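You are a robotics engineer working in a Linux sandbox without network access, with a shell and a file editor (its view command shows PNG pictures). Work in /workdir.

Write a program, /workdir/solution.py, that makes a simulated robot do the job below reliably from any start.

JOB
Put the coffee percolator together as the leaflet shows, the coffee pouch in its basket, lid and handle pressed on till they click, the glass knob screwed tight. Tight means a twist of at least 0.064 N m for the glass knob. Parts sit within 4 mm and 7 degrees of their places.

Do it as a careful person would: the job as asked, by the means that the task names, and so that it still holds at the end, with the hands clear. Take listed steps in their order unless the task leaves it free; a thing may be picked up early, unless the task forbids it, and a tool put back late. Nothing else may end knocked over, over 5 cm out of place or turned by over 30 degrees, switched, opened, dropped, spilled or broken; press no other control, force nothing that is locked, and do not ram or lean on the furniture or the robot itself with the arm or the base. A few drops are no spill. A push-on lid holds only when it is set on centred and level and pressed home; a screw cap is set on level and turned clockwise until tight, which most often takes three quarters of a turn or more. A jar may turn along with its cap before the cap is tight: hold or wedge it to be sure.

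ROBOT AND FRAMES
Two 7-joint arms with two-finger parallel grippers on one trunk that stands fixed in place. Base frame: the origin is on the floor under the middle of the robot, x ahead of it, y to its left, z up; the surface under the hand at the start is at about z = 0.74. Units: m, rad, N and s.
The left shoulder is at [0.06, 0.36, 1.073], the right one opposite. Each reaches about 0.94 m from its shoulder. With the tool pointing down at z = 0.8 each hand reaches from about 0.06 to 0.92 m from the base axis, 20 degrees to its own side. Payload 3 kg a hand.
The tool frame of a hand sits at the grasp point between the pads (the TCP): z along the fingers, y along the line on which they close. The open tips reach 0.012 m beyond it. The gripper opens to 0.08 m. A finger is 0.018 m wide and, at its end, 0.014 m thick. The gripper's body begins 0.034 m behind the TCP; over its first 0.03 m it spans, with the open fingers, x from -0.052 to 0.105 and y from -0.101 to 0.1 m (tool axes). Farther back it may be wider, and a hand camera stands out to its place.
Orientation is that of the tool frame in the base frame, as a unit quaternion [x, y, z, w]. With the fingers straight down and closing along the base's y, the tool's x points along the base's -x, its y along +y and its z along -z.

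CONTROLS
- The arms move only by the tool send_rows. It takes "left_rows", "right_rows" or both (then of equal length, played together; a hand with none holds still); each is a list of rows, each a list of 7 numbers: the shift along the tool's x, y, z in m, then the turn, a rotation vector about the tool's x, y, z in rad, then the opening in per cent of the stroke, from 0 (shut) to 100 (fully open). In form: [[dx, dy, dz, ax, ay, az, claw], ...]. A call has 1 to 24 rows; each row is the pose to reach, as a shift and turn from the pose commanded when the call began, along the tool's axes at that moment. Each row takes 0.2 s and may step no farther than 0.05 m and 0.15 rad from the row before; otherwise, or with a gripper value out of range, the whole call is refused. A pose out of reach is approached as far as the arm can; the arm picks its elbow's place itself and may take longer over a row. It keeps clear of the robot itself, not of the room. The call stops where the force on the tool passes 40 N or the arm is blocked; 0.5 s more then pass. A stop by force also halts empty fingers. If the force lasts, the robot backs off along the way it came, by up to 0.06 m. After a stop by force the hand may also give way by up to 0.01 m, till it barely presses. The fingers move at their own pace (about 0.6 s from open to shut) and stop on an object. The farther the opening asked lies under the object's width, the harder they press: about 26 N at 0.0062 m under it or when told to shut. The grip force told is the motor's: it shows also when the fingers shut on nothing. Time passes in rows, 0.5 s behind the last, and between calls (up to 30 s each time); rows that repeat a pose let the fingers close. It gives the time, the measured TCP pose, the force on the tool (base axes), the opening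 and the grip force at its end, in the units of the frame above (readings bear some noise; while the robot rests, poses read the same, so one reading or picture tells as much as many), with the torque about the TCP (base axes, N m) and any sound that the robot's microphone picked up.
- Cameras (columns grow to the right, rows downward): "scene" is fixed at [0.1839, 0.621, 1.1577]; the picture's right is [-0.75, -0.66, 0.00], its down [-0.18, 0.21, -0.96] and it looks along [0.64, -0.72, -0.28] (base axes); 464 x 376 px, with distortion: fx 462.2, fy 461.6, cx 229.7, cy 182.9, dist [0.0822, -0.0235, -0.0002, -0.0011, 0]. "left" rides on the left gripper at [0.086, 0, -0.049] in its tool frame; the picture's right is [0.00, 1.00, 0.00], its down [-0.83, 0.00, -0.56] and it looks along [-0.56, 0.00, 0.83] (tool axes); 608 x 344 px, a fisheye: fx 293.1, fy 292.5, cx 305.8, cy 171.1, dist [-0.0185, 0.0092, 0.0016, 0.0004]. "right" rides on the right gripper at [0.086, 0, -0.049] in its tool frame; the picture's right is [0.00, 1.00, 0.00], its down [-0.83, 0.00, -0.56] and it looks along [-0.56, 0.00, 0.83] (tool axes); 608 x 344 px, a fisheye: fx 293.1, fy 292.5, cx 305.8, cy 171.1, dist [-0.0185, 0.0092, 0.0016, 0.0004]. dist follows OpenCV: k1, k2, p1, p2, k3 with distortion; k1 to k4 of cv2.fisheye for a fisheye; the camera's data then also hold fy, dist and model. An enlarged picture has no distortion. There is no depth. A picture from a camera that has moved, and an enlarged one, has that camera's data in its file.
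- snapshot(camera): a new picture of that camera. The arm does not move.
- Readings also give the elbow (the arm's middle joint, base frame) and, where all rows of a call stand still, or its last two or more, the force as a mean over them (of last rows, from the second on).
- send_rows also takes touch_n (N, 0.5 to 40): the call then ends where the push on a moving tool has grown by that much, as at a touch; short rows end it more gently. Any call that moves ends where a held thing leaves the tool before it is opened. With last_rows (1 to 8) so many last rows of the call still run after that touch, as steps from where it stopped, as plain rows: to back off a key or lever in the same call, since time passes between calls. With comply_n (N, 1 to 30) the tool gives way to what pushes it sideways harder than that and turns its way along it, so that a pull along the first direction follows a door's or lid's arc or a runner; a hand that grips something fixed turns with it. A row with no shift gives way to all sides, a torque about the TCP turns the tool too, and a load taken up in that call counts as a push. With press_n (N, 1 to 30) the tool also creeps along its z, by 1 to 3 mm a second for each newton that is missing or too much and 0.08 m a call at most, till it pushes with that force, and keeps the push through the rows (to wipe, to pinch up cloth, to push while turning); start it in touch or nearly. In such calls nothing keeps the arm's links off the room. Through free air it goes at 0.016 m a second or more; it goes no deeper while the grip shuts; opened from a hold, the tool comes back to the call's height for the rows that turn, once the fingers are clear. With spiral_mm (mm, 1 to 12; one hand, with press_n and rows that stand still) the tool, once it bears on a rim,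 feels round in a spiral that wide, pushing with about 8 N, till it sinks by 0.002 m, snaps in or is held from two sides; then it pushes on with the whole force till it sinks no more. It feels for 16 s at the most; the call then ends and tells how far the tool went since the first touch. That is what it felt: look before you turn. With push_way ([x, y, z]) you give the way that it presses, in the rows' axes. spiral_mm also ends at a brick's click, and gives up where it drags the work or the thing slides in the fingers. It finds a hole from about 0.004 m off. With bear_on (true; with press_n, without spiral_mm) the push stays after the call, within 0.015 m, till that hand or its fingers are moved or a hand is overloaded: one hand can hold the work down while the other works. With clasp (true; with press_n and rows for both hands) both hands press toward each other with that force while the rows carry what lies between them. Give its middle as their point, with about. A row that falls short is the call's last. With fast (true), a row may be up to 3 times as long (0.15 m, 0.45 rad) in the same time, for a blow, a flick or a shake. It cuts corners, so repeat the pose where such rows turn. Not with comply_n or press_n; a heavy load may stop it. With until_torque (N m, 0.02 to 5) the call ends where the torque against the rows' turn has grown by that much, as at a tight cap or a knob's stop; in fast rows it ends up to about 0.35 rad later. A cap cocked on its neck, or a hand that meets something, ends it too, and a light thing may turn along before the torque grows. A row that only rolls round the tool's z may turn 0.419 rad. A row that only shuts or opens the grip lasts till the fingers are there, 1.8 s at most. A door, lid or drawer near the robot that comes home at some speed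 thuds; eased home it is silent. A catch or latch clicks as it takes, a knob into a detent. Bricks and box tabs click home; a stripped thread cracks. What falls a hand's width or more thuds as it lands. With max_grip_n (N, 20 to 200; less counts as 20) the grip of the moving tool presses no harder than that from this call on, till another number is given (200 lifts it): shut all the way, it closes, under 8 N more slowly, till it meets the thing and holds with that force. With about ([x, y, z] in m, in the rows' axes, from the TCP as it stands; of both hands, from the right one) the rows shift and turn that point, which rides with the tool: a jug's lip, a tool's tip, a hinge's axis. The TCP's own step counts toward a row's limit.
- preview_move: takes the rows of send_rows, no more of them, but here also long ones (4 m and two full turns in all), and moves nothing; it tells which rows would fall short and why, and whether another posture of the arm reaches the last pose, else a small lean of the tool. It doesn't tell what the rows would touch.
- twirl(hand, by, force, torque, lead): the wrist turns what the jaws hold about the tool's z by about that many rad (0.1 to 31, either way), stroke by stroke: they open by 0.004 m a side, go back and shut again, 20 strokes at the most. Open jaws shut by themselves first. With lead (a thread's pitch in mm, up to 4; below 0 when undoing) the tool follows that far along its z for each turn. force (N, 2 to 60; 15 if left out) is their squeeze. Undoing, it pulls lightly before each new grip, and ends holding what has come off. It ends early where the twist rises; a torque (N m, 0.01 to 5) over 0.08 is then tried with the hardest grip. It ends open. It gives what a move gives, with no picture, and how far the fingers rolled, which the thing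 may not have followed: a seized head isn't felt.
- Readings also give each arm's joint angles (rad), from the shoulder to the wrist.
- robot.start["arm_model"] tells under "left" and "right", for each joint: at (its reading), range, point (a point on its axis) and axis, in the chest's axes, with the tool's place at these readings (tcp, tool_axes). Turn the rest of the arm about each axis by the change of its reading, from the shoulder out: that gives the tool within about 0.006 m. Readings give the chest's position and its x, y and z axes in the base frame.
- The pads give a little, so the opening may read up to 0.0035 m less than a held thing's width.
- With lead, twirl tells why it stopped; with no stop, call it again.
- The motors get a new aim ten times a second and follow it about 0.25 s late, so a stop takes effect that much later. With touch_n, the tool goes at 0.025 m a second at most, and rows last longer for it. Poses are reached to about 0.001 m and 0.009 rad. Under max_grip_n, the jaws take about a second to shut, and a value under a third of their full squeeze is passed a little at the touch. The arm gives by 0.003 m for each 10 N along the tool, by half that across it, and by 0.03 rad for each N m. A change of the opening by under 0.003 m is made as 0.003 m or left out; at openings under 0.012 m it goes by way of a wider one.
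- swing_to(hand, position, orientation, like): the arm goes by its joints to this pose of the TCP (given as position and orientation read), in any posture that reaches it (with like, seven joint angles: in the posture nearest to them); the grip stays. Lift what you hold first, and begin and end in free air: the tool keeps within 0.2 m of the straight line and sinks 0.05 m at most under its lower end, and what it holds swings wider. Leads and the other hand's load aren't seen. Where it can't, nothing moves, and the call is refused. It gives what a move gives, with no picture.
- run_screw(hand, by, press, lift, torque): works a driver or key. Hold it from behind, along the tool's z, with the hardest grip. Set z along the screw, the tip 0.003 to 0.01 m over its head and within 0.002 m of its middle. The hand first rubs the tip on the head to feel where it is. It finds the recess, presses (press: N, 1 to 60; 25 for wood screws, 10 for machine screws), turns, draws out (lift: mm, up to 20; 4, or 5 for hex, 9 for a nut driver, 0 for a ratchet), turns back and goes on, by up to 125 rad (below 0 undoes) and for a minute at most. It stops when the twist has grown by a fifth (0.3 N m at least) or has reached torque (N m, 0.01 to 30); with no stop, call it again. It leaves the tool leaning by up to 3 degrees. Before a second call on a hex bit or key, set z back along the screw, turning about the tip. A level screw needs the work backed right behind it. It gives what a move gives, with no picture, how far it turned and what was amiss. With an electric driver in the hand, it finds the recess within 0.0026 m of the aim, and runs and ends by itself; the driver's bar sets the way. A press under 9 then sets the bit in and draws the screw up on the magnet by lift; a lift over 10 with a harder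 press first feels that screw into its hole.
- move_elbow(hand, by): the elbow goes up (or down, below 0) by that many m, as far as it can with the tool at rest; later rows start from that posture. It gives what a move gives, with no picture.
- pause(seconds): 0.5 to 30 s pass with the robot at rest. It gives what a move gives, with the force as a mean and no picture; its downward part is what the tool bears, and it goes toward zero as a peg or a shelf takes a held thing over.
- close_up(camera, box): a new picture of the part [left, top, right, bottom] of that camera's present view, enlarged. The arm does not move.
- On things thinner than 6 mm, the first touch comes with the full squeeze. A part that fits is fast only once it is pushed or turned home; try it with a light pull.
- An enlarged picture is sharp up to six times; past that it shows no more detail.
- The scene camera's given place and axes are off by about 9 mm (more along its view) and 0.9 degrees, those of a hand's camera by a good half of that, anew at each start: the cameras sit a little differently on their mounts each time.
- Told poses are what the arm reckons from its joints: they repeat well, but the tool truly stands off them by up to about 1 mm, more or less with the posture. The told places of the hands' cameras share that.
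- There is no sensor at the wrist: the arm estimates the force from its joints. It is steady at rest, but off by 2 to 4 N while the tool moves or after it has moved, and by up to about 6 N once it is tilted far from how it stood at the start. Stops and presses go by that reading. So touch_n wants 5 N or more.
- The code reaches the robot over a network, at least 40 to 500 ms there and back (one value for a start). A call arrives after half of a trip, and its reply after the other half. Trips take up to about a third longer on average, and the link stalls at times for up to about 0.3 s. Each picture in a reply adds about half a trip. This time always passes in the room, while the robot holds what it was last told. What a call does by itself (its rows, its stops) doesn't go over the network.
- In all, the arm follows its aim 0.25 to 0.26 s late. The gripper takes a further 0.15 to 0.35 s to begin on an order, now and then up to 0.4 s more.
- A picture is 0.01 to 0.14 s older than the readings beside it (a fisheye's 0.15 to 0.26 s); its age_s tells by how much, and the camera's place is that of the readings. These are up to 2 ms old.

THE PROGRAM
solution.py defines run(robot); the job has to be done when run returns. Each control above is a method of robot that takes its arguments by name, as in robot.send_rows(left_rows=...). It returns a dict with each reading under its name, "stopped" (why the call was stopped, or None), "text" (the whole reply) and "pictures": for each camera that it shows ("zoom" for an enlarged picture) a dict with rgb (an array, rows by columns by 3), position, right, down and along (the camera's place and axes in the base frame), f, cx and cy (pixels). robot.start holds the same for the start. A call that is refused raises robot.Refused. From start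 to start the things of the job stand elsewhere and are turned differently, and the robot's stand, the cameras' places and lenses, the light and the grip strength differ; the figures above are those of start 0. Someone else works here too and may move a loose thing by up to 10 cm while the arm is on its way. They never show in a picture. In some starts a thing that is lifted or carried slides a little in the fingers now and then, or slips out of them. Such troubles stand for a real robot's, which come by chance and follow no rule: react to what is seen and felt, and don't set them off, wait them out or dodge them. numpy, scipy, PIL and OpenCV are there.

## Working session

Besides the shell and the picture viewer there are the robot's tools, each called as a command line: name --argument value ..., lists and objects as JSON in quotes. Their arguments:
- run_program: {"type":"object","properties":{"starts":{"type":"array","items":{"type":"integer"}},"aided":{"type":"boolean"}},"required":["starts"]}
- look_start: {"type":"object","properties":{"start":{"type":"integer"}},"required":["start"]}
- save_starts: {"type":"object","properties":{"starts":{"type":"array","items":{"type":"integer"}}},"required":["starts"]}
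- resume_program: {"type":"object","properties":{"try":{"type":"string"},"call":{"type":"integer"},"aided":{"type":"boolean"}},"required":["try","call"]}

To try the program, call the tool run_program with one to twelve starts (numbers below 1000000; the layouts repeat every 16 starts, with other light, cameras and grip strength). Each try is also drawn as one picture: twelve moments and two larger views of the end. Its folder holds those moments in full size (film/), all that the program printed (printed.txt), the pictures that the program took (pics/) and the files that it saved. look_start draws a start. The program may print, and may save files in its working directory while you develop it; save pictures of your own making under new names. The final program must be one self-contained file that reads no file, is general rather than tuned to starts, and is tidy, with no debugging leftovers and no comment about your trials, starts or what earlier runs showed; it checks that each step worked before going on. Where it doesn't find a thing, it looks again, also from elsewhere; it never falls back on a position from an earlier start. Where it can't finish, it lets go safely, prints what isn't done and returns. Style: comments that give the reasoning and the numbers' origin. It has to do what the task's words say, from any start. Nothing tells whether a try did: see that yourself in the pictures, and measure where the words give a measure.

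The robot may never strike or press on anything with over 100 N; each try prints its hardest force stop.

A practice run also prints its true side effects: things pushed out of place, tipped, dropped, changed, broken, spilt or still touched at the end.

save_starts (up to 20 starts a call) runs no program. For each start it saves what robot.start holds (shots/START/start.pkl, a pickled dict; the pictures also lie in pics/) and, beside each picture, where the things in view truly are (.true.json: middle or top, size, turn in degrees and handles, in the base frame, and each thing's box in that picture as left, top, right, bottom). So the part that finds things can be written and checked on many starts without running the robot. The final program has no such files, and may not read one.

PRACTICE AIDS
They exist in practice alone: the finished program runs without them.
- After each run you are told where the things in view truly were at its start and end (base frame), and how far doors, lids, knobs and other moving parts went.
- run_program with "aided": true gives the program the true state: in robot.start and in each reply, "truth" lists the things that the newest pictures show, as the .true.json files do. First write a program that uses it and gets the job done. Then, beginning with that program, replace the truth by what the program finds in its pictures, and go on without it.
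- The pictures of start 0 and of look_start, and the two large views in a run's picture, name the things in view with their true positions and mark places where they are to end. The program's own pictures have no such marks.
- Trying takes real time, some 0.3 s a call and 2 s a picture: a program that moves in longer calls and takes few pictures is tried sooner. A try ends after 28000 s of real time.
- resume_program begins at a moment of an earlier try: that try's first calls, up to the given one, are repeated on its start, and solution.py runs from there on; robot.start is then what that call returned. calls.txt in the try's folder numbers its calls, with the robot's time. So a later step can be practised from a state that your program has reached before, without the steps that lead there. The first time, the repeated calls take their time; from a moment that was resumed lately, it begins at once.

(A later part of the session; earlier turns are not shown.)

```bash
cd /workdir && cat src/c_parts.py
```

```text
# ----------------------------------------------------------------------------------- parts


# Colours as View.colours gives them; the limits lie about halfway between part and table.
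def blue(light, warmth, redness):
    return warmth < -0.9


def cool(light, warmth, redness):
    return warmth < -0.16


def pale(light, warmth, redness):
    return (warmth < -0.16) & (warmth > -0.9) & (light > -0.8)


def dark(light, warmth, redness):
    return (light < -0.4) & (warmth < 0) & (warmth > -0.9)


def brown(light, warmth, redness):
    return (light < -0.3) & (redness > -0.03)


@dataclass(frozen=True, eq=False)
class Part:
    """Lengths are measured on the parts."""
    name: str
    shape: Lathe
    colour: object  # tells its colour from the table's ...
    face: tuple     # ... on this circle (radius and height in mm)
    grip: float     # height of the TCP over its foot: low enough to hold, with the tips clear
    width: float    # across that grip
    seat: float     # height of its foot over the pot's once it is in place
    waist: float = 0.0  # if it can lie on its side: how far from its foot it is taken then ...
    slope: float = 0.0  # ... and how its axis slopes


POT = Part("pot", Lathe((0, 0), (55, 0), (56, 3), (49.6, 136), (48.7, 138), (46.35, 138), (53, 4), (0, 4)),
           cool, (30, 138), grip=0.128, width=0.003, seat=0.0)
STEM = Part("stem", Lathe((0, 0), (25.3, 0), (26, 3.3), (4, 18.3), (4, 59), (8.7, 59), (9, 62.3), (4, 62.3), (4, 141),
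                          (2.9, 142), (0, 142)),
            pale, (16, 10), grip=0.132, width=0.008, seat=0.004, waist=0.08, slope=-0.158)
SPRING = Part("spring", Lathe((5.9, 0.7), (7.9, 0.7), (7.9, 17), (5.9, 17), rough=0.7),
              dark, (4, 11), grip=0.014, width=0.016, seat=0.066, waist=0.0085)
BASKET = Part("basket", Lathe((4.5, 0), (39.2, 0), (40.8, 1.7), (42.5, 40), (40.4, 40), (39, 2), (7, 2), (7, 33),
                              (6.3, 34), (4.5, 34)),
              pale, (24, 38), grip=0.032, width=0.014, seat=0.084)
POUCH = Part("pouch", Lathe((9, 0), (25.3, 0), (30.4, 9), (30.2, 13), (26, 26), (11.6, 26), (8.5, 21), rough=1.0),
             pale, (18, 26), grip=0.017, width=0.059, seat=0.087)
PLATE = Part("plate", Lathe((4.5, 0), (43.4, 0), (43.5, 2), (8, 2), (8, 15.3), (7.3, 16), (4.5, 16)),
             pale, (28, 2), grip=0.017, width=0.016, seat=0.124)
LID = Part("lid", Lathe((43.8, 0), (45.2, 0), (45.8, 7), (49.9, 7), (50, 9), (48.8, 9.6), (16, 20), (16, 32),
                        (10.8, 32), (10.8, 16), (44, 7)),
           blue, (33, 15), grip=0.034, width=0.032, seat=0.131)
KNOB = Part("knob", Lathe((0, 0), (10, 0), (10, 6.7), (16, 6.7), (16.4, 18.5), (14.5, 27), (8, 32), (0, 33), rough=0.8),
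            pale, (7, 24), grip=0.021, width=0.032, seat=0.157)
HANDLE = Part("handle", Lathe((4.5, 0), (12, 0), (12, 28), (13, 58.5), (12, 83.5), (9, 89.5), (0, 89.5), (0, 30),
                              (4.5, 30)),
              brown, (4, 45), grip=0.0635, width=0.0255, seat=0.032, waist=0.0635, slope=0.018)
STEPS = (STEM, SPRING, BASKET, POUCH, PLATE, LID, KNOB, HANDLE)
# These are too small or too uneven for their size in a picture to tell how far off they are.
ROUGH = (SPRING, POUCH, KNOB)

RIM = ring(POT.shape.radius, POT.shape.height, 12)
# The handle's pin stands this far out from the pot's axis, on a bracket opposite the spout.
PIN, PIN_OUT = Lathe((0, 0), (4, 0), (4, 29), (3, 30), (0, 30)), 0.086
# Spout, bracket and pin as tubes: distance out toward the pin, height and radius, in mm.
TUBES = (((-52, 52, 9), (-73, 69, 8), (-76, 108, 7), (-93, 130, 5)),
         ((54, 31, 8), (94, 31, 8)),
         ((86, 35, 4), (86, 62, 4)))


def tubes(pot, yaw):
    """Points along the pot's tubes when the pin faces this way, with direction and radius."""
    plane, rows = np.array([heading(yaw), UP]), []
    for tube in TUBES:
        for first, last in zip(tube, tube[1:]):
            line = np.linspace(first, last, 8) * MM
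            way = unit(line[1, :2] - line[0, :2]) @ plane
            rows.append(np.column_stack([pot.foot + line[:, :2] @ plane, np.tile(way, (8, 1)), line[:, 2]]))
    return np.split(np.vstack(rows), [3, 6], axis=1)


def pot_yaw(views, pot):
    """The way the pot's pin faces: where the outlines of its tubes meet the most edges."""
    def score(view, yaw):
        centres, ways, radii = tubes(pot, yaw)
        sideways = radii * unit(np.cross(ways, view.eye - centres))
        points, ways = np.vstack([centres - sideways, centres + sideways]), np.vstack([ways, ways])
        shown = view.shows(points) & ~POT.shape.hides(pot, points, view.eye)
        if not shown.any():
            return 0.0
        return shown.sum() * view.support(points[shown], ways[shown], np.zeros((1, 3)), 3 * MM)[0]

    return max(np.radians(np.arange(-180, 180, 2)), key=lambda yaw: sum(score(view, yaw) for view in views))


def middle(part, place):
    return place.along(part.shape.height / 2)


def at_rest(part, place):
    """The measured place, put down on the table. Only the stem is long enough to lie at any
    slope, with its tip propped on something."""
    if not place.lies():
        return Place(at_height(place.foot, TABLE), UP, place.match)
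    axis = place.axis if part is STEM else sloping(bearing(place.axis), part.slope)
    place = Place(middle(part, place) - axis * part.shape.height / 2, axis, place.match)
    return place.moved((TABLE - part.shape.surface(place)[:, 2].min()) * UP)


def resting_places(part, fallen):
    """The ways the part is laid out or, once fallen, can rest, with its middle over the origin."""
    axes = [UP] if part is not HANDLE or fallen else []
    if part is HANDLE or fallen and part.waist:
        axes += [sloping(angle, part.slope) for angle in np.radians(np.arange(0, 360, 30 if part is SPRING else 10))]
    return [at_rest(part, Place(-axis * part.shape.height / 2, axis)).moved(-TABLE * UP) for axis in axes]


def face(part, place):
    """Points that have the part's colour: on its face or, if it lies, along its axis."""
    if place.lies():
        return np.linspace(place.along(0.1 * part.shape.height), place.along(0.9 * part.shape.height), 10)
    return place.foot + ring(*np.array(part.face) * MM, 10)


def sightings(view, covered, part, spots, fallen):
    """The likeliest places of the part among these spots of the table, in one wide view. The
    pixels that other parts cover, and the shadows at their edges, are left out."""
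    member = part.colour(*view.colours) * (1 - cv2.dilate(covered, disc(3)))
    near = cv2.dilate(member, np.ones((5, 5)))
    peaks = []
    for rest in resting_places(part, fallen):
        marks = face(part, rest)
        likely = spots[sample(near, view.pixels(spots + marks[2::5, None])).max(axis=0) > 0.5]
        likely = likely[view.shows(likely + marks.mean(axis=0))]
        share = sample(member, view.pixels(likely + marks[:, None])).mean(axis=0)
        likely, share = likely[share > 0.55], share[share > 0.55]
        # Within a tile of 5 cm the same edges show, so they are worked out once for it.
        tiles = np.floor(likely[:, :2] / 0.05) @ [1000, 1]
        for tile in np.unique(tiles):
            inside = tiles == tile
            centre = likely[inside].mean(axis=0)
            points, ways = part.shape.edges(rest.moved(centre), view.eye, (part.shape.radius + part.shape.height) / 14)
            scores = share[inside] * view.support(points, ways, likely[inside] - centre, 3 * MM)
            best = scores.argmax()
            peaks.append((scores[best], share[inside][best], rest.moved(likely[inside][best])))
    found = []
    for _, share, place in sorted(peaks, key=lambda peak: -peak[0]):
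        if len(found) < 5 and all(gap(place.foot, other.foot) > 0.015 for other in found):
            lean = 0.15 * place.lies()
            reach = 3 * MM + lean * part.shape.height / 2
            place = fit([view], part.shape, place, (5 * MM, 5 * MM, 4 * MM), lean, reach=reach)
            shown = view.shows(part.shape.edges(place, view.eye, 3 * MM)[0]).mean()
            found.append(replace(place, match=place.match * share * shown))
    return found
```

```bash
cd /workdir && cat src/d_hands.py
```

```text
# ----------------------------------------------------------------------------------- hands


class Mishap(Exception):
    """A step went wrong, in a way that a new look and a new try may mend."""


# From the task: the camera's place and axes in the tool frame, and how far the tips stand out.
CAMERA = np.array([0.086, 0.0, -0.049])
CAMERA_AXES = unit(np.array([[0, 1, 0], [-0.83, 0, -0.56], [-0.56, 0, 0.83]]))
TIPS = 0.012
# From the arm's model: the wrist lies behind the TCP and off the tool's axis, and at most so
# far from the shoulder.
WRIST_BEHIND, WRIST_ASIDE, STRETCH = 0.207, 0.088, 0.719


@dataclass(frozen=True)
class Pose:
    """Where the TCP is and how the hand is held. At yaw 0 the fingers point down with the
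    camera on the robot's side. tilt swings the tips away from the camera's side, and roll
    lowers one finger. The yaw isn't wrapped, so it also tells how the wrist is wound."""
    position: np.ndarray
    yaw: float
    tilt: float = 0.0
    roll: float = 0.0

    @cached_property
    def axes(self):
        return Rotation.from_euler("ZXY", [self.yaw, self.roll, np.pi - self.tilt]).as_matrix()

    def angles(self):
        return np.array([self.yaw, self.tilt, self.roll])

    def moved(self, shift):
        return replace(self, position=self.position + shift)

    def outward(self, points):
        """Points of the tool frame in the base frame."""
        return self.position + points @ self.axes.T

    def inward(self, points):
        return (points - self.position) @ self.axes

    def putting(self, point, target):
        """The hand held like this, with this point of the tool frame at the target."""
        return self.moved(target - self.outward(point))

    def way_to(self, goal, step):
        """Poses at even steps to the goal. Turns of 0.1 rad keep within the rows' limit, also
        in a long call about a changing axis."""
        shift, spin = goal.position - self.position, goal.angles() - self.angles()
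        count = int(max(np.linalg.norm(shift) / step, np.abs(spin).sum() / 0.1)) + 1
        return [Pose(self.position + share * shift, *(self.angles() + share * spin))
                for share in np.arange(1, count + 1) / count]


def hand_boxes(opening):
    """The hand as boxes in the tool frame, each by two corners in mm. The first five, which
    are pads, fingers and palm, are those that the camera can see."""
    y = opening / 2 / MM
    return MM * np.array([[(-9, y, -9), (9, y + 15, 12)], [(-9, -y - 15, -9), (9, -y, 12)],
                          [(-11, y, -40), (11, y + 27, -9)], [(-11, -y - 27, -40), (11, -y, -9)],
                          [(-20, -104, -110), (20, 104, -35)],
                          [(-54, -16, -88), (-29, 16, -43)],  # the box behind the palm
                          [(20, -14, -100), (110, 14, -62)], [(76, -14, -75), (98, 14, -45)],  # the camera
                          [(-48, -90, -WRIST_BEHIND / MM), (48, 90, -110)]])


@lru_cache(maxsize=None)
def hand_skin(opening):
    faces = []
    for low, high in hand_boxes(opening):
        lines = [np.linspace(a, b, int((b - a) / (2 * SKIN)) + 2) for a, b in zip(low, high)]
        points = np.array(list(product(*lines)))
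        faces.append(points[(np.isclose(points, low) | np.isclose(points, high)).any(axis=1)])
    return np.vstack(faces)


def hand_screen(pose, opening):
    def hides(points, eye):
        start = pose.inward(eye)
        # Grown by 1.5 mm, lest a finger's own outline be taken for a part's.
        boxes = hand_boxes(opening)[:5, :, None] + np.array([-1.5 * MM, 1.5 * MM])[:, None, None]
        crossings = (boxes - start) / (pose.inward(points) - start + 1e-12)
        enter, leave = crossings.min(axis=1).max(axis=-1), crossings.max(axis=1).min(axis=-1)
        return ((enter < leave) & (enter < 1) & (leave > 0)).any(axis=0)
    return hides


# The under side of a ball as thick as the forearm.
FOREARM = np.vstack([ring(0.07 * np.sin(a), -0.07 * np.cos(a), int(40 * np.sin(a)) + 1)
                     for a in np.linspace(0, np.pi / 2, 9)])


class Arm:
    """One arm, its camera and what it holds."""

    def __init__(self, robot, name):
        self.robot, self.name, self.side = robot, name, 1 if name == "left" else -1
        self.shoulder = np.array([0.06, 0.36 * self.side, 1.073])
        self.lens = robot.start["pictures"][name]
        self.mount, self.calibrated = np.zeros(6), False
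        self.pose, self.opening = Pose(np.zeros(3), 0.0), 0.08
        # The part held, the pose and width of its grip, its place and skin in the tool frame.
        self.part = self.taken = self.span = self.hold = self.load = None
        self.clicked = False  # whether a catch has been heard to take
        self.read(robot.start)

    def read(self, reply):
        yaw, roll, pitch = Rotation.from_quat(reply[self.name + "_orientation"]).as_euler("ZXY")
        self.pose = Pose(np.array(reply[self.name + "_position"]), self.pose.yaw + wrap(yaw - self.pose.yaw),
                         wrap(np.pi - pitch), roll)
        self.width = reply[self.name + "_width"]
        self.clicked |= "snap" in reply["text"].partition("heard")[2]
        if self.part and self.width < self.span / 2:
            part, self.part = self.part, None
            raise Mishap(f"the {part.name} is not in the fingers")

    # -- what it can reach

    def azimuth(self, point):
        return bearing(point - self.shoulder)

    def yaws(self, point):
        """The hand's yaws at a point, in steps of 15 degrees. By the arm's model the last joint
        goes 164 degrees either way from a middle that lies 45 degrees inward."""
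        return self.azimuth(point) + np.radians(-45 * self.side + np.arange(-150, 151, 15))

    def wrist(self, pose):
        behind = pose.outward(-WRIST_BEHIND * UP)
        inward = self.shoulder - behind
        return behind + WRIST_ASIDE * unit(inward - (inward @ pose.axes[:, 2]) * pose.axes[:, 2])

    def spare_reach(self, pose):
        return STRETCH - np.linalg.norm(self.wrist(pose) - self.shoulder)

    def reaches(self, pose):
        """Whether it can take this pose near the table. The wrist doesn't bend far enough for
        a hand that points away from the shoulder by over 43 degrees."""
        outward = pose.axes[:, 2] @ heading(self.azimuth(pose.position))
        return self.spare_reach(pose) > 0.012 and outward < np.sin(np.radians(43))

    def within_reach(self, pose, spare):
        return pose.moved(min(0.0, self.spare_reach(pose) - spare) * heading(self.azimuth(pose.position)))

    def works_at(self, pot):
        """Whether it can hold the longest part upright over a pot here, with reach to spare."""
        return self.spare_reach(Pose(pot.along(0.3), 0.0)) > 0.02

    def skin(self, pose, opening):
        """Points on hand and forearm. The elbow is always up, so the straight line from the
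        wrist to the shoulder is the lowest that the forearm can be."""
        wrist = self.wrist(pose)
        balls = [wrist + FOREARM + k * 0.06 * unit(self.shoulder - wrist) for k in range(4)]
        return np.vstack([pose.outward(hand_skin(round(opening, 3))), *balls])

    def body(self, pose):
        """The same with the load."""
        if not self.part:
            return self.skin(pose, self.opening)
        return np.vstack([self.skin(pose, self.span), pose.outward(self.load)])

    # -- moves

    def send(self, poses, **options):
        """One call through these poses. The rows count from the measured pose while the arm
        adds them to the commanded one, so each call also takes out the error of the last."""
        rows = [[*self.pose.inward(pose.position), *Rotation.from_matrix(self.pose.axes.T @ pose.axes).as_rotvec(),
                 100 * self.opening / 0.08] for pose in poses]
        reply = self.robot.send_rows(**{self.name + "_rows": np.array(rows).tolist()}, **options)
        self.read(reply)
        return reply

    def follow(self, goals, step=0.04):
        """Go through free air by way of these poses."""
        goals, end = list(goals), goals[-1]
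        for _ in range(10):
            rows, last = [], self.pose
            while goals and len(rows) < 24:
                rows += last.way_to(goals[0], step)
                last = goals.pop(0) if len(rows) <= 24 else last
            stopped = self.send(rows[:24])["stopped"]
            if stopped:
                raise Mishap(f"the {self.name} arm stopped: {stopped}")
            if not goals and np.linalg.norm(self.pose.position - end.position) < 4 * MM:
                return
            goals = goals or [end]
        raise Mishap(f"the {self.name} arm fell short")

    def settle(self, goal, tolerance):
        """Go to a pose close by, exactly; with a load, it is its foot that counts. Play in the
        joints leaves some 0.5 mm after each move, by chance, so it may take a few tries."""
        point = self.hold.foot if self.part else np.zeros(3)
        self.follow([goal], 0.02)
        for _ in range(6):
            if gap(self.pose.outward(point), goal.outward(point)) < tolerance:
                return
            self.send([self.pose.putting(point, goal.outward(point))])

    def feel(self, z, force=8, step=4 * MM):
        """Go straight down to this height of the TCP, or till the push has grown by force. The
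        reading is off by up to 4 N on the move, so less than twice that would stop on nothing."""
        rows = self.pose.way_to(replace(self.pose, position=at_height(self.pose.position, z)), step)
        for first in range(0, len(rows), 24):
            if self.send(rows[first:first + 24], touch_n=force)["stopped"]:
                break

    def rise(self, height):
        self.follow([self.within_reach(self.pose.moved(height * UP), 0.003)], 0.02)

    def unwind(self):
        """Back to the posture of the start, with the elbow up. The arm picks its elbow's place
        itself, and over many moves that drifts till a joint is at its end."""
        self.read(self.robot.swing_to(hand=self.name, position=self.pose.position.tolist(),
                                      orientation=Rotation.from_matrix(self.pose.axes).as_quat().tolist(),
                                      like=list(self.robot.start[self.name + "_joint angles"])))

    def set_jaws(self, opening, **options):
        self.opening = opening
        self.send([self.pose], **options)

    def grip(self, part, place, skin, span):
        """Shut on the part, which is that wide there. The soft pouch gets the lightest grip."""
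        self.set_jaws(0.0, max_grip_n=20 if part is POUCH else 200)
        if not -0.0035 - span / 10 < self.width - span < 0.003 or self.width < 0.001:
            raise Mishap(f"the fingers shut on {self.width / MM:.0f} mm, which isn't the {part.name}")
        self.note_grip(part, place, skin, span)

    def note_grip(self, part, place, skin, span):
        self.part, self.taken, self.span, self.load = part, self.pose, span, self.pose.inward(skin)
        self.note_hold(place)

    def note_hold(self, place):
        self.hold = Place(self.pose.inward(place.foot), place.axis @ self.pose.axes)

    def held(self, pose=None):
        pose = pose or self.pose
        return Place(pose.outward(self.hold.foot), pose.axes @ self.hold.axis)

    def upright(self, foot, yaw):
        """The pose that holds the part upright with its foot at this point."""
        x, y, z = self.hold.axis
        return Pose(foot, yaw, np.arctan2(-x, -z), np.arcsin(y)).putting(self.hold.foot, foot)

    def release(self):
        self.part = None
        self.set_jaws(gape(self.span))

    # -- pictures

    def zoom(self, box):
        picture = self.robot.close_up(camera=self.name, box=[int(edge) for edge in box])["pictures"]["zoom"]
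        return View(picture, self.mount, hand_screen(self.pose, self.width))

    def rest(self):
        """A fisheye's picture is up to 0.26 s old and the arm still swings after a move."""
        self.read(self.robot.pause(seconds=0.5))

    def look(self, points, margin):
        """An enlarged picture of these points with a margin round them."""
        x, y, z = ((self.pose.inward(points) - CAMERA) @ CAMERA_AXES.T).T
        # A fisheye puts a point as far from the picture's middle as its angle from the axis.
        pixels = self.lens["f"] * np.arctan2(np.hypot(x, y), z)[:, None] * unit(np.column_stack([x, y]))
        low, high = pixels.min(axis=0), pixels.max(axis=0)
        size = np.array(self.lens["rgb"].shape[1::-1])
        # Under 29 pixels to each side the picture would be enlarged over six times.
        half = np.clip((high - low).max() / 2 + self.lens["f"] * margin / z.mean(), 29, size.min() / 2)
        centre = np.clip((low + high) / 2 + [self.lens["cx"], self.lens["cy"]], half, size - half)
        return self.zoom([*(centre - half), *(centre + half)])


def gape(span):
    """How far the jaws open round a thing this wide: 8 mm to each side."""
    return min(0.08, span + 0.016)
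```

```bash
cd /workdir && cat src/e_table.py
```

```text
# ----------------------------------------------------------------------------------- table


class Relief:
    """How high some points stand over the table, as a map, grown by a margin."""

    CELL, CORNER, SIZE = 3 * MM, np.array([0.2, -0.9]), np.array([330, 560])

    def __init__(self, points, margin):
        heights = np.zeros(self.SIZE[::-1], np.float32)
        x, y = np.clip(np.round(self.cells(points)).astype(int), 0, self.SIZE - 1).T
        np.maximum.at(heights, (y, x), points[:, 2] - TABLE + margin)
        self.heights = cv2.dilate(heights, disc((margin + SKIN / 2) / self.CELL))

    def cells(self, points):
        return (points[:, :2] - self.CORNER) / self.CELL

    def headroom(self, points):
        """How far these points could go down before one meets something."""
        return (points[:, 2] - TABLE - sample(self.heights, self.cells(points))).min()


@dataclass(frozen=True)
class Grasp:
    """direct: held like this, the part can go on to the pot or, if it has fallen, be stood up."""
    arm: Arm
    pose: Pose
    opening: float
    direct: bool
    cost: float


# Beyond these the camera, or on the other side the box behind the palm, comes down to the table.
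TILTS = np.radians([0, 10, -10, 18, -18, 26, -26, 34, -34, -42])
# What it costs to pass other things this close, and to set a part down and take it anew.
CROWDING = ((0.02, 0.0), (0.01, 1.0), (0.005, 3.0), (0.002, 12.0))
RELAY = 6.0
BETWEEN = np.array([0.64, 0.0])  # the middle of where both hands reach, pointing down
FARTHEST = 0.91  # from a shoulder: how far over the table a leaning hand gets


def awkwardness(arm, pose, tilt, play):
    """Best is a hand at this tilt with reach to spare, little play between jaws and part, and
    the wrist not wound up."""
    return (5 * abs(pose.tilt - tilt) + 10 * abs(pose.roll) + 50 * max(0, 0.05 - arm.spare_reach(pose)) + 50 * play
            + 0.3 * abs(pose.yaw - arm.azimuth(pose.position)))


def wall_grips(arm, pot, height):
    """The ways to hold the open pot, with one finger inside. Near the rim its wall is 48.2 mm
    out and leans by 0.048 rad. Like the next two, this gives poses and openings."""
    for yaw, side, tilt in product(arm.yaws(pot.foot), (1, -1), TILTS[:5]):
        wall = pot.along(height) + 0.0482 * heading(yaw + side * np.pi / 2)
        yield Pose(wall, yaw, tilt, 0.048 * side), gape(POT.width)


def standing_grips(arm, part, place, tilts):
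    for yaw, tilt in product(arm.yaws(place.foot), tilts):
        pose = Pose(np.zeros(3), yaw, tilt)
        rise = -pose.outward(pad_corners(0))[:, 2].min() - TIPS
        yield pose.moved(place.along(part.grip + rise)), gape(part.width)


def lying_grips(arm, part, place, *choices):
    """The choices are: how far from its foot it is taken; the hand's yaw against its axis, which
    may be askew since the jaws turn it as they shut; the hand's tilt; and its roll."""
    yaws = arm.yaws(place.foot)
    for along, spin, tilt, roll in product(*choices):
        yaw = yaws.mean() + wrap(bearing(place.axis) + spin - yaws.mean())
        # Askew, the pads meet it by their edges, up to 17 mm from the TCP. If one of them passes
        # its end, the other one flicks it away.
        if yaws[0] <= yaw <= yaws[-1] and min(along, part.shape.height - along) > 0.008 + 0.032 * abs(np.sin(spin)):
            pose, opening = Pose(place.along(along), yaw, tilt, roll), gape(part.width) + 0.03 * abs(np.sin(spin))
            rise = max(-3 * MM, TABLE + 2 * MM - pose.outward(pad_corners(opening))[:, 2].min())
            yield pose.moved(rise / pose.axes[2, 2] * pose.axes[:, 2]), opening


@lru_cache(maxsize=None)
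def pad_corners(opening):
    return np.array([corner for box in hand_boxes(opening)[:2] for corner in product(*box.T)])


class Table:
    """What is known to stand where, and the ways and grips that keep clear of it."""

    def __init__(self, arms):
        self.arms = arms
        self.places = {}  # of the pot and of the parts that lie loose
        self.yaw = 0.0    # of the pot's pin
        self.fitted = []
        self.walls = np.zeros((0, 3))  # the tops of all else: leaflet, stove, other people's things
        self.strangers = Relief(self.walls, 0.0)  # the walls as they were before anything could fall
        self.front = 0.0
        self.duds = []    # sightings that a close look didn't bear out

    def without(self, part):
        table = copy(self)
        table.places = {other: place for other, place in self.places.items() if other is not part}
        return table

    def seat(self, part):
        out = PIN_OUT * heading(self.yaw) * (part is HANDLE)
        return Place(self.places[POT].along(part.seat) + out, UP)

    def skin(self, part):
        skins = [part.shape.surface(self.places[part])]
        if part is POT:
            skins += [self.tube_skin(), *(inner.shape.surface(self.seat(inner)) for inner in self.fitted)]
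        return np.vstack(skins)

    def tube_skin(self):
        centres, _, radii = tubes(self.places[POT], self.yaw)
        return np.vstack([centres + radii * way for way in (UP, -UP, *ring(1, 0, 8))])

    def obstacles(self):
        return np.vstack([self.walls, *(self.skin(part) for part in self.places)])

    def screens(self):
        return [part.shape.screen(place) for part, place in self.places.items()]

    # -- from wide views

    def survey(self, views):
        """Find the front edge, the pot, the loose parts and the walls anew."""
        self.front = np.median([front_edge(view) for view in views])
        spots = TABLE_SPOTS[TABLE_SPOTS[:, 0] > self.front]
        spots = spots[np.min([gap(spots, arm.shoulder) for arm in self.arms], axis=0) < FARTHEST]
        self.places, covered = {}, [np.zeros(view.light.shape[:2], np.float32) for view in views]
        # A small part looks like a piece of a big one, so the big ones claim their pixels first.
        # Faint sightings, and parts that have fallen over, have to wait for a second round.
        for fallen, part in product((False, True), (POT, LID, BASKET, STEM, POUCH, PLATE, KNOB, HANDLE, SPRING)):
            if part in self.fitted or part in self.places:
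                continue
            seen = [(view, place) for view, mask in zip(views, covered)
                    for place in sightings(view, mask, part, spots, fallen)]
            place = max((replace(place, match=self.credit(part, view, place, seen)) for view, place in seen),
                        key=lambda place: place.match, default=None)
            if not place or place.match < (0.3 if fallen or part is POT else 0.6):
                continue
            if part is POT:
                self.yaw = pot_yaw(views, place)
            self.places[part] = at_rest(part, place)
            covered = [np.maximum(mask, view.silhouette(self.skin(part))) for view, mask in zip(views, covered)]
        self.walls = walls(views, covered, self.front)

    def credit(self, part, view, place, seen):
        """A sighting counts for more where another view has it too, and for less where it has
        misled before or where something else has stood from the start."""
        def same(other):
            return gap(middle(part, place), middle(part, other)) < 0.02

        second = max((other.match for source, other in seen if source is not view and same(other)), default=0.0)
        doubts = sum(name is part and same(dud) for name, dud in self.duds)
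        doubts += self.strangers.headroom(at_height(middle(part, place), TABLE)[None]) < 0
        return (place.match + second / 2) * 0.6 ** doubts

    def sure_of(self, part):
        """Whether it was sighted well enough. Nothing else looks like the pot, even with its lid on."""
        return part in self.places and self.places[part].match > (0.5 if part is POT else 0.75)

    # -- plans

    def handhold(self, part):
        """What the fingers shut on to take the part: the closed pot goes by its lid or knob."""
        return self.fitted[-1] if part is POT and LID in self.fitted else part

    def direct_grips(self, arm, part):
        """The ways to hold a part so that it can go on to the pot or, if it has fallen, be stood
        up; and the ways to hold the pot."""
        place, top = self.places[part], self.handhold(part)
        if top is POT:  # with the basket in, only the tips find room, 2.5 mm over the plate
            return wall_grips(arm, place, PLATE.seat + 4.5 * MM + TIPS if BASKET in self.fitted else POT.grip)
        if part is POT:
            return standing_grips(arm, top, self.seat(top), TILTS)
        # To come upright, a lying part has to have its top on the camera's side. The handle is
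        # fitted by the right hand, held level. The others are stood on the table, which the hand
        # only gets near enough to if it leans the other way now.
        if part is HANDLE:
            return lying_grips(arm, part, place, [part.waist], [np.pi], [0], [0]) if place.lies() and arm.side < 0 else ()
        if place.lies():
            return lying_grips(arm, part, place, [part.waist], [np.pi], TILTS[TILTS > 0.3], [0])
        return standing_grips(arm, part, place, [0]) if POT in self.places and arm.works_at(self.places[POT]) else ()

    def relay_grips(self, arm, part):
        """The ways to hold a part just to move it."""
        place = self.places[part]
        if part is POT:
            return ()
        if not place.lies():
            return standing_grips(arm, part, place, TILTS)
        ends = [share * part.shape.height for share in (0.27, 0.85) if part in (STEM, HANDLE)]
        spins = np.add.outer([0, np.pi], [0, 0.25, -0.25, 0.5, -0.5]).ravel()
        return lying_grips(arm, part, place, [part.waist, *ends], spins, TILTS, (0, 0.2, -0.2))

    def offers(self, part, direct):
        """The grasps that are in reach, cheapest first, before crowding is counted."""
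        snug = gape(self.handhold(part).width)
        tilt = 0.6 * (direct and part is not HANDLE and self.places[part].lies())
        grips = self.direct_grips if direct else self.relay_grips
        grasps = [Grasp(arm, pose, opening, direct, RELAY * (not direct) + awkwardness(arm, pose, tilt, opening - snug))
                  for arm in self.arms if arm.calibrated
                  for pose, opening in grips(arm, part) if arm.reaches(pose)]
        return sorted(grasps, key=lambda grasp: grasp.cost)

    def grasp(self, part, limit=np.inf, relay=True):
        """The cheapest way to take the part that is clear and costs less than limit, or None."""
        best, reliefs = None, []
        for direct in (True, False):
            for offer in self.offers(part, direct) if direct or relay and limit > RELAY else ():
                if offer.cost >= limit:
                    break
                if not reliefs:
                    points = self.without(part).obstacles()
                    points = np.vstack([points, self.tube_skin()]) if part is POT else points
                    reliefs = [(Relief(points, margin), extra) for margin, extra in CROWDING]
                skin = offer.arm.skin(offer.pose, offer.opening)
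                cost = offer.cost + next((extra for relief, extra in reliefs if relief.headroom(skin) > 0), np.inf)
                if cost < limit:
                    best, limit = replace(offer, cost=cost), cost
        return best

    def served(self, which=all):
        """Whether all hands, or any, work at the pot."""
        return which(arm.works_at(self.places[POT]) for arm in self.arms)

    def room(self):
        """How far the loose parts keep from the pot's axis."""
        return min((gap(self.places[POT].foot, place.along(end)) for part, place in self.places.items()
                    if part is not POT for end in (0, part.shape.height)), default=np.inf)

    def crowd(self):
        """The loose parts that lie between the hands, from the middle outward."""
        apart = {part: gap(middle(part, place), BETWEEN) for part, place in self.places.items() if part is not POT}
        return sorted((part for part in apart if apart[part] < 0.2), key=apart.get)

    def movable(self, part, test):
        """Whether the part can be taken and set down such that the table then passes the test."""
        grasp = self.grasp(part)
        if not grasp:
            return False
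        arm = copy(grasp.arm)
        arm.pose = grasp.pose
        arm.note_grip(part, self.places[part], self.skin(part), self.handhold(part).width)
        return self.without(part).berth(arm, arm.pose, arm.pose.position, test) is not None

    def berth(self, arm, model, wish, suits):
        """A pose like the model, as near as can be to a wished point, that sets the held part on
        a free spot such that suits approves of the table as it would then be. Or None."""
        part, relief = arm.part, Relief(self.obstacles(), 0.015)
        centre, lies = middle(part, arm.hold), arm.held(model).lies()
        # Down till the part stands on the table, or the hand is 2 mm over it.
        lowest = min(model.outward(arm.load)[:, 2].min(), arm.skin(model, arm.span)[:, 2].min() - 2 * MM)
        # The table is known to be there before the robot, and between the things that stand on it.
        sides = [-0.25, 0.25, arm.taken.outward(centre)[1], *(place.foot[1] for place in self.places.values())]
        spots = at_height([0.72, 0.0], model.outward(centre)[2] + TABLE - lowest) + grid((0.18, 0.6, 0), 0.015)
        spots = spots[(spots[:, 1] > min(sides) - 0.05) & (spots[:, 1] < max(sides) + 0.01)]
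        for spot in spots[np.argsort(gap(spots, wish))]:
            for yaw in sorted(arm.yaws(spot), key=lambda yaw: abs(yaw - model.yaw)):
                pose = replace(model, yaw=yaw).putting(centre, spot)
                load = pose.outward(arm.load)
                base = load[load[:, 2] < load[:, 2].min() + 0.03]
                if relief.headroom(load) < -3 * MM or base[:, 0].min() < self.front + 0.015:
                    break
                if arm.reaches(pose) and relief.headroom(arm.skin(pose, gape(arm.span))) > -3 * MM:
                    if suits(self.after(arm, pose)):
                        return pose
                    if not lies:  # it stands the same at any yaw
                        break
        return None

    def after(self, arm, pose):
        """The table as it is once the held part has been let go at this pose."""
        table = copy(self)
        table.places = {**self.places, arm.part: at_rest(arm.part, arm.held(pose))}
        table.yaw = self.yaw + (pose.yaw - arm.taken.yaw) * (arm.part is POT)
        return table

    def route(self, arm, goal):
        """The way to the goal, each pose raised till hand and load are clear. A load stays low,
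        so that it takes no harm if it slips; an empty hand goes over the top of any part."""
        relief = Relief(self.obstacles(), 0.015)
        poses = [arm.pose, *arm.pose.way_to(goal, 0.02)]
        needs = np.array([pose.position[2] + 0.01 - relief.headroom(arm.body(pose)) for pose in poses])
        end = max(goal.position[2], needs[-1])
        if not arm.part:
            needs = np.maximum(needs, 0.95)
        # The arm cuts corners, so it is up a step early and stays up a step late.
        apart = np.abs(np.subtract.outer(*[np.arange(len(poses))] * 2))
        heights = (needs - 0.03 * np.maximum(apart - 1, 0)).max(axis=1)
        heights = np.maximum(heights, [min(poses[0].position[2], pose.position[2]) for pose in poses])
        return [arm.within_reach(replace(pose, position=at_height(pose.position, z)), 0.004)
                for pose, z in zip([poses[0], *poses, goal, goal], [heights[0], *heights, heights[-1], end])]


def front_edge(view):
    """The x of the table's front edge: the best straight line across the view near the robot."""
    line = np.array([0.52, view.eye[1], TABLE]) + grid((0, 0.12, 0), 6 * MM)
    shifts = grid((0.08, 0, 0), 2 * MM)
    return line[0, 0] + shifts[view.support(line, np.tile([0, 1, 0], (len(line), 1)), shifts, 4 * MM).argmax(), 0]


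def walls(views, covered, front):
    """The tops of whatever is neither table nor a known part. Each such patch counts as a convex
    block, as high as the level at which the views see wood through it."""
    # The table's sheen is up to 0.25 less warm than the rest of it; paper and steel are greyer.
    grey = [cv2.morphologyEx((view.colours[1] < -0.25).astype(np.float32), cv2.MORPH_OPEN, disc(4)) for view in views]
    unknown = [mask * (1 - cv2.dilate(known, disc(8))) for mask, known in zip(grey, covered)]
    bare = [1 - cv2.morphologyEx(mask, cv2.MORPH_CLOSE, disc(10)) for mask in grey]

    def seen(masks, points):
        return np.any([(sample(mask, view.pixels(points)) > 0.5) & view.shows(points)
                       for view, mask in zip(views, masks)], axis=0)

    spots = np.array([0.8, -0.1, TABLE]) + grid((0.3, 0.78, 0), 6 * MM)
    rising = (spots[:, 0] > front + 0.01) & seen(unknown, spots) & ~seen(bare, spots)
    taken = rising.astype(np.uint8).reshape(len(np.unique(spots[:, 0])), -1)
    for _ in range(13):  # to 1.0 m, the top of the leaflet
        spots[rising, 2] += 0.02
        rising[rising] = ~seen(bare, spots[rising])
    for outline in cv2.findContours(taken, cv2.RETR_EXTERNAL, cv2.CHAIN_APPROX_SIMPLE)[0]:
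        inside = cv2.fillConvexPoly(np.zeros_like(taken), cv2.convexHull(outline), 1).ravel() > 0
        spots[inside, 2] = spots[inside, 2].max()
        if spots[inside, 0].min() > 0.8 and spots[inside, 2].max() > 0.95:
            # What stands so tall at the back is a leaflet. It leans back by 30 degrees; 26 are counted on.
            depth = 6 * MM * np.cumsum(inside.reshape(taken.shape), axis=0).ravel()
            spots[inside, 2] = np.minimum(spots[inside, 2], TABLE + 0.02 + 2 * depth[inside])
    return spots[spots[:, 2] > TABLE]
```

```bash
cd /workdir && sed -n 1,300p src/f_job.py
```

```text
# ------------------------------------------------------------------------------------- job


SEEN = 0.35         # a close look finds at least this share of the edges of a part that is there
SEATED = 0.8        # on the pot it takes more: what lies under a part has up to 0.7 of its edges
HOVER = 0.07        # from this high over its grip, a part is in the middle of the hand's picture
# What is wished for when a thing is set down, and what will do: how far the parts keep from
# the pot's axis, and how much the next grasp costs.
ROOMS = (0.16, 0.145, 0.13, 0.115, 0.1, 0.0)
LIMITS = (1.3, RELAY, np.inf)
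# The right hand brings the handle level from its own side, so the pin is to face that way.
HANDLE_YAW = np.radians(-105)


def below(z):
    return lambda points, eye: points[:, 2] < z


class Job:
    def __init__(self, robot):
        self.robot = robot
        self.arms = self.left, self.right = Arm(robot, "left"), Arm(robot, "right")
        self.table = Table(self.arms)
        # numpy raises ValueError where a picture holds nothing to measure.
        self.troubles = (Mishap, robot.Refused, ValueError)

    def clicked(self):
        return self.left.clicked or self.right.clicked

    # -- getting about

    def park(self, arm):
        """Before its shoulder and over everything, out of the other arm's way."""
        home = Pose(np.array([0.45, 0.43 * arm.side, 1.06]), 0.0)
        if np.linalg.norm(arm.pose.position - home.position) > 0.01:
            arm.follow(self.table.route(arm, home))
            arm.unwind()

    def go(self, arm, goal):
        """To the goal, or as low over it as is clear."""
        self.park(self.left if arm is self.right else self.right)
        arm.follow(self.table.route(arm, goal))

    def descend(self, arm, z):
        """Down to a height at which nothing should be in the way."""
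        if arm.pose.position[2] > z + MM:
            arm.feel(z)
        if arm.pose.position[2] > z + 3 * MM:
            raise Mishap(f"the {arm.name} hand met something on its way down")

    def by_nearness(self):
        return sorted(self.arms, key=lambda arm: gap(arm.shoulder, self.table.places[POT].foot))

    def yaw_at_pot(self, arm, wish, spare=0):
        """The nearest yaw that the hand can take there, with spare steps left to turn clockwise."""
        return min(arm.yaws(self.table.places[POT].foot)[spare:], key=lambda yaw: abs(wrap(yaw - wish)))

    # -- looking

    def search(self, part):
        """Look over the whole table, and from other places too till the pot and the part are
        found for sure."""
        table, views = self.table, []
        for x, shift in ((0.67, 0.0), (0.62, 0.11), (0.70, -0.08)):
            for arm, ys in ((self.left, (0.27, 0.04)), (self.right, (-0.19, -0.42))):
                for y in ys:
                    self.go(arm, arm.within_reach(Pose(np.array([x, y + shift, 1.09]), 0.0, -0.25), 0.02))
                    arm.rest()
                    height, width = arm.lens["rgb"].shape[:2]
                    views.append(arm.zoom([(width - height) / 2, 0, (width + height) / 2, height]))
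            table.survey(views)
            if table.sure_of(POT) and (part in table.fitted or table.sure_of(part)):
                break
        if POT not in table.places:
            raise Mishap("the pot is nowhere to be seen")

    def look_in_pot(self, part):
        """Settle whether the part is in its place. One that slipped may have dropped there."""
        if part not in self.table.fitted:
            self.table.fitted.append(part)
        if self.is_seated(self.by_nearness()[0], part):
            self.table.places.pop(part, None)
        else:
            self.table.fitted.remove(part)

    def calibrate(self, arm):
        """The cameras sit up to 6 mm off their told places, and the bores leave half a
        millimetre. The pot's rim, seen from all sides and two heights, tells the error."""
        pot, views = self.table.places[POT], []
        for spin, z, x, y in ((0, 1.04, 0, 0.06), (0, 1.04, 0, -0.06), (0, 0.95, 0, 0), (1.4, 0.98, 0.03, 0),
                              (2.8, 0.95, 0, 0), (2.8, 1.04, 0.03, 0), (1.4, 1.04, 0, 0)):
            pose = Pose(at_height(pot.foot, z), arm.azimuth(pot.foot) - arm.side * spin)
            self.go(arm, arm.within_reach(pose.moved(pose.axes @ [x, y, 0]), 0.02))
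            arm.rest()
            views.append(arm.look(pot.foot + RIM, 0.012))
        mount, pot, miss = calibrate(views, POT.shape, pot, [below(TABLE + POT.grip)])
        if miss > 1.5 * MM:
            raise Mishap(f"the {arm.name} camera's views of the pot differ by {miss / MM:.0f} mm")
        arm.mount, arm.calibrated, self.table.places[POT] = mount, True, pot

    def find(self, arm, part):
        """Measure a part on the table from where the hand is."""
        place = self.table.places[part]
        arm.rest()
        view = arm.look(part.shape.surface(place), 0.015)
        if part is POT:
            self.find_pot(view)
            return self.table.places[POT]
        centre, screens = middle(part, place), self.table.without(part).screens()
        spans = (0.015, 0.015, 0.01 if part is STEM and place.lies() else 0.0)

        def best(guesses):
            """In a near tie, as between the two ends of the spring, it lies as was thought."""
            return max((locate([view], part.shape, guess, spans, 0.08 * guess.lies(), screens) for guess in guesses),
                       key=lambda result: result.match + 0.03 * result.axis @ place.axis)

        # From afar, a lying part has ends that look alike and a rough bearing, and the small
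        # spring looks the same any way up. Seen as it truly is, it has 0.9 of its edges.
        spins = np.add.outer([0, np.pi], [0, 0.12, -0.12]).ravel() if place.lies() else [0]
        found = best(place.turned(spin, centre) for spin in spins)
        if part is SPRING and found.match < 0.86:
            found = best([found, *(rest.moved(at_height(centre, TABLE)) for rest in resting_places(part, True))])
        # The wide tolerance for a rough part lets more stray edges pass for its own.
        if found.match < SEEN + 0.2 * (part in ROUGH):
            self.table.duds.append((part, place))
            raise Mishap(f"the {part.name} is not where it was seen")
        self.table.places[part] = at_rest(part, found)
        return self.table.places[part]

    def find_pot(self, view, screens=()):
        """Measure the pot by its rim, or by the lid that covers it. The height is left as
        measured: the errors of a view drop out between things that were measured in it."""
        table = self.table
        top = LID if LID in table.fitted else POT
        if KNOB in table.fitted:
            screens = [*screens, KNOB.shape.screen(table.seat(KNOB))]
        found = locate([view], top.shape, table.seat(top), (0.012, 0.012, 2 * MM),
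                       screens=[below(TABLE + POT.grip), *screens])
        if found.match < SEEN:
            raise Mishap(f"the {top.name} is not where it was seen")
        table.places[POT] = at_rest(POT, found)
        return Place(found.along(-top.seat), UP)

    def measure_load(self, arm):
        """Measure the held part, which may have slid in the fingers."""
        part, guess = arm.part, arm.held()
        view = arm.look(part.shape.surface(guess), 0.012)
        if part in ROUGH:
            # Only its line of sight is sure. The fingers take a part within 1.5 mm, so one that
            # seems nearer to the camera than that has slid down.
            held = locate([view], part.shape, guess, (0.014, 0.014, 0))
            sight, level = middle(part, held) - view.eye, heading(arm.pose.yaw)
            held = held.moved(sight * max(0.0, (guess.foot - held.foot) @ level - 1.5 * MM) / (sight @ level))
        else:
            held = locate([view], part.shape, guess, (8 * MM, 8 * MM, 0.01), 0.04)
        if held.match < SEEN:
            raise Mishap(f"the {part.name} hangs askew in the fingers")
        arm.note_hold(held)

    def is_seated(self, arm, part):
        """Look, if need be from a second side, whether the part sits in its place."""
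        table = self.table
        for swing in (0.0, 2.0):
            yaw = self.yaw_at_pot(arm, (table.yaw + np.pi if part is HANDLE else arm.pose.yaw) + swing)
            # The deeper it lies in the pot, the steeper the look has to be.
            over = at_height(table.seat(part).foot, 0.99) + 0.03 * (part in (STEM, SPRING)) * heading(yaw)
            self.go(arm, arm.within_reach(Pose(over, yaw), 0.01))
            arm.rest()
            try:
                pot = self.find_pot(arm.look(table.places[POT].foot + RIM, 0.012))
            except Mishap:
                continue
            seat = table.seat(part).moved((pot.foot[2] - TABLE) * UP)
            screens = [other.shape.screen(table.seat(other)) for other in (POT, *table.fitted) if other is not part]
            sharp = part not in (*ROUGH, HANDLE)  # the handle is seen end on
            found = locate([arm.look(part.shape.surface(seat), 0.012)], part.shape, seat,
                           (5 * MM, 5 * MM, 6 * MM * sharp), 0.05 * sharp, screens)
            if (found.match > (SEEN if self.clicked() else SEATED) and found.axis[2] > np.cos(np.radians(7))
                    and np.linalg.norm(middle(part, found) - middle(part, seat)) < 4 * MM):
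                return True
        return False

    # -- taking and setting down

    def pick(self, part, relay=True):
        """Take the part in the best way there is, and tell which that was. Without relay, any
        direct grasp is preferred."""
        for _ in range(5):
            if part not in self.table.places:
                raise Mishap(f"the {part.name} is nowhere to be seen")
            grasp = self.table.grasp(part, relay=relay) or self.table.grasp(part)
            if not grasp:
                self.make_room(part)
                continue
            arm, guess = grasp.arm, self.table.places[part]
            hover = arm.within_reach(grasp.pose.moved(HOVER * UP), 0.005)
            self.go(arm, hover)
            arm.set_jaws(grasp.opening)
            self.descend(arm, hover.position[2])
            place = self.find(arm, part)
            # The plan holds as long as the part lies within its margins.
            if (np.linalg.norm(middle(part, place) - middle(part, guess)) < 4 * MM
                    and np.linalg.norm(place.axis - guess.axis) * part.shape.height < 5 * MM):
                break
        else:
            raise Mishap(f"the {part.name} doesn't keep still")
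        spin = wrap(bearing(place.axis) - bearing(guess.axis)) * place.lies()
        pose = replace(grasp.pose, yaw=grasp.pose.yaw + spin).putting(grasp.pose.inward(guess.foot), place.foot)
        arm.settle(pose.moved(0.045 * UP), 0.8 * MM)
        self.descend(arm, pose.position[2])
        if place.lies():  # flat pads turn it square to themselves
            axis = sloping(pose.yaw + np.pi * (heading(pose.yaw) @ place.axis < 0), np.arcsin(place.axis[2]))
            along = (pose.position - place.foot) @ place.axis
            self.table.places[part] = place = Place(place.along(along) - along * axis, axis)
        arm.grip(part, place, self.table.skin(part), self.table.handhold(part).width)
        del self.table.places[part]
        return grasp

    def set_down(self, arm, model, wish, *tests):
        """Put the held part, with the hand as in the model pose, on the free spot nearest to the
        wished one that passes the first test that any spot passes."""
        part, table = arm.part, self.table
        berth = next(filter(None, (table.berth(arm, model, wish, test) for test in tests)), None)
        if not berth:
            raise Mishap(f"there is no room to set the {part.name} down")
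        self.go(arm, berth)
        arm.settle(replace(berth, position=at_height(berth.position, arm.pose.position[2])), MM)
        arm.feel(berth.position[2] - MM)
        if arm.pose.position[2] > berth.position[2] + 0.02:
            raise Mishap(f"something is under the {part.name}")
        after = table.after(arm, arm.pose)
        table.places, table.yaw = after.places, after.yaw
        arm.release()
        arm.rise(0.05)

    def move_aside(self, things, test):
        """Move the first of these things that can be put where the table passes the test, and
        leave as much room round the pot as there is. Tells whether one could be."""
        table = self.table
        for thing in things:
            def passes(after):
                return test(after) and after.grasp(thing)

            if table.movable(thing, passes):
                arm = self.pick(thing).arm
                self.set_down(arm, arm.taken, BETWEEN if thing is POT else arm.taken.position,
                              *(lambda after, room=room: after.room() > room and passes(after) for room in ROOMS))
                return True
        return False

    def make_room(self, part):
        """Move a loose part or, failing that, the pot, if it keeps the hands from this one."""
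        table = self.table
        blockers = [other for other in (*STEPS, POT)
                    if other is not part and other in table.places and table.without(other).grasp(part)]
        for hands, limit in ((all, 2 * RELAY), (all, np.inf), (any, np.inf)):
            if self.move_aside(blockers, lambda after: after.served(hands) and after.grasp(part, limit)):
                self.search(part)
                return
        table.duds.append((part, table.places[part]))
        raise Mishap(f"no hand gets at the {part.name}")

    def place_pot(self):
        """Bring the pot to where both hands work at it, if need be after clearing the parts from
        there. Tells whether it was moved."""
        while not self.table.served():
            if self.move_aside([POT], Table.served):
                return True
            crowd = self.table.crowd()
            if not self.move_aside(crowd, lambda after: len(after.crowd()) < len(crowd)):
                break
        return False

    def clear_sweep(self):
        """The pot turns with the knob, and its bracket would catch a handle that lies within
        0.12 m of its axis. Tells whether something was moved."""
        return (self.table.without(KNOB).room() < 0.12
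                and self.move_aside([HANDLE, POT], lambda after: after.served() and after.without(KNOB).room() > 0.13))

    def fetch(self, part):
        """Get the part into a hand that can fit it. One that is far off or hemmed in is first
        taken with a leaning hand and set down within reach; one that has fallen is stood up."""
        for moves in range(5):
            grasp = self.pick(part, relay=moves < 2)
            arm, model = grasp.arm, grasp.arm.taken
            if part is HANDLE and not arm.held().lies():
                model = replace(model, tilt=-1.1)  # so steep that it lies down when it is let go
            elif grasp.direct and part is not HANDLE and arm.held().lies():
                model = arm.upright(model.position, model.yaw)
            elif grasp.direct:
                return arm
            self.set_down(arm, model, grasp.pose.position,
                          *(lambda after, limit=limit: after.grasp(part, limit, relay=False) for limit in LIMITS))
        raise Mishap(f"the {part.name} doesn't come within reach")

    def regrip(self, arm, part, place, yaw):
        """Take hold of a part that is on the pot: the handle with a level hand."""
        pose = Pose(place.along(part.grip), yaw, -np.pi / 2 * (part is HANDLE))
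```

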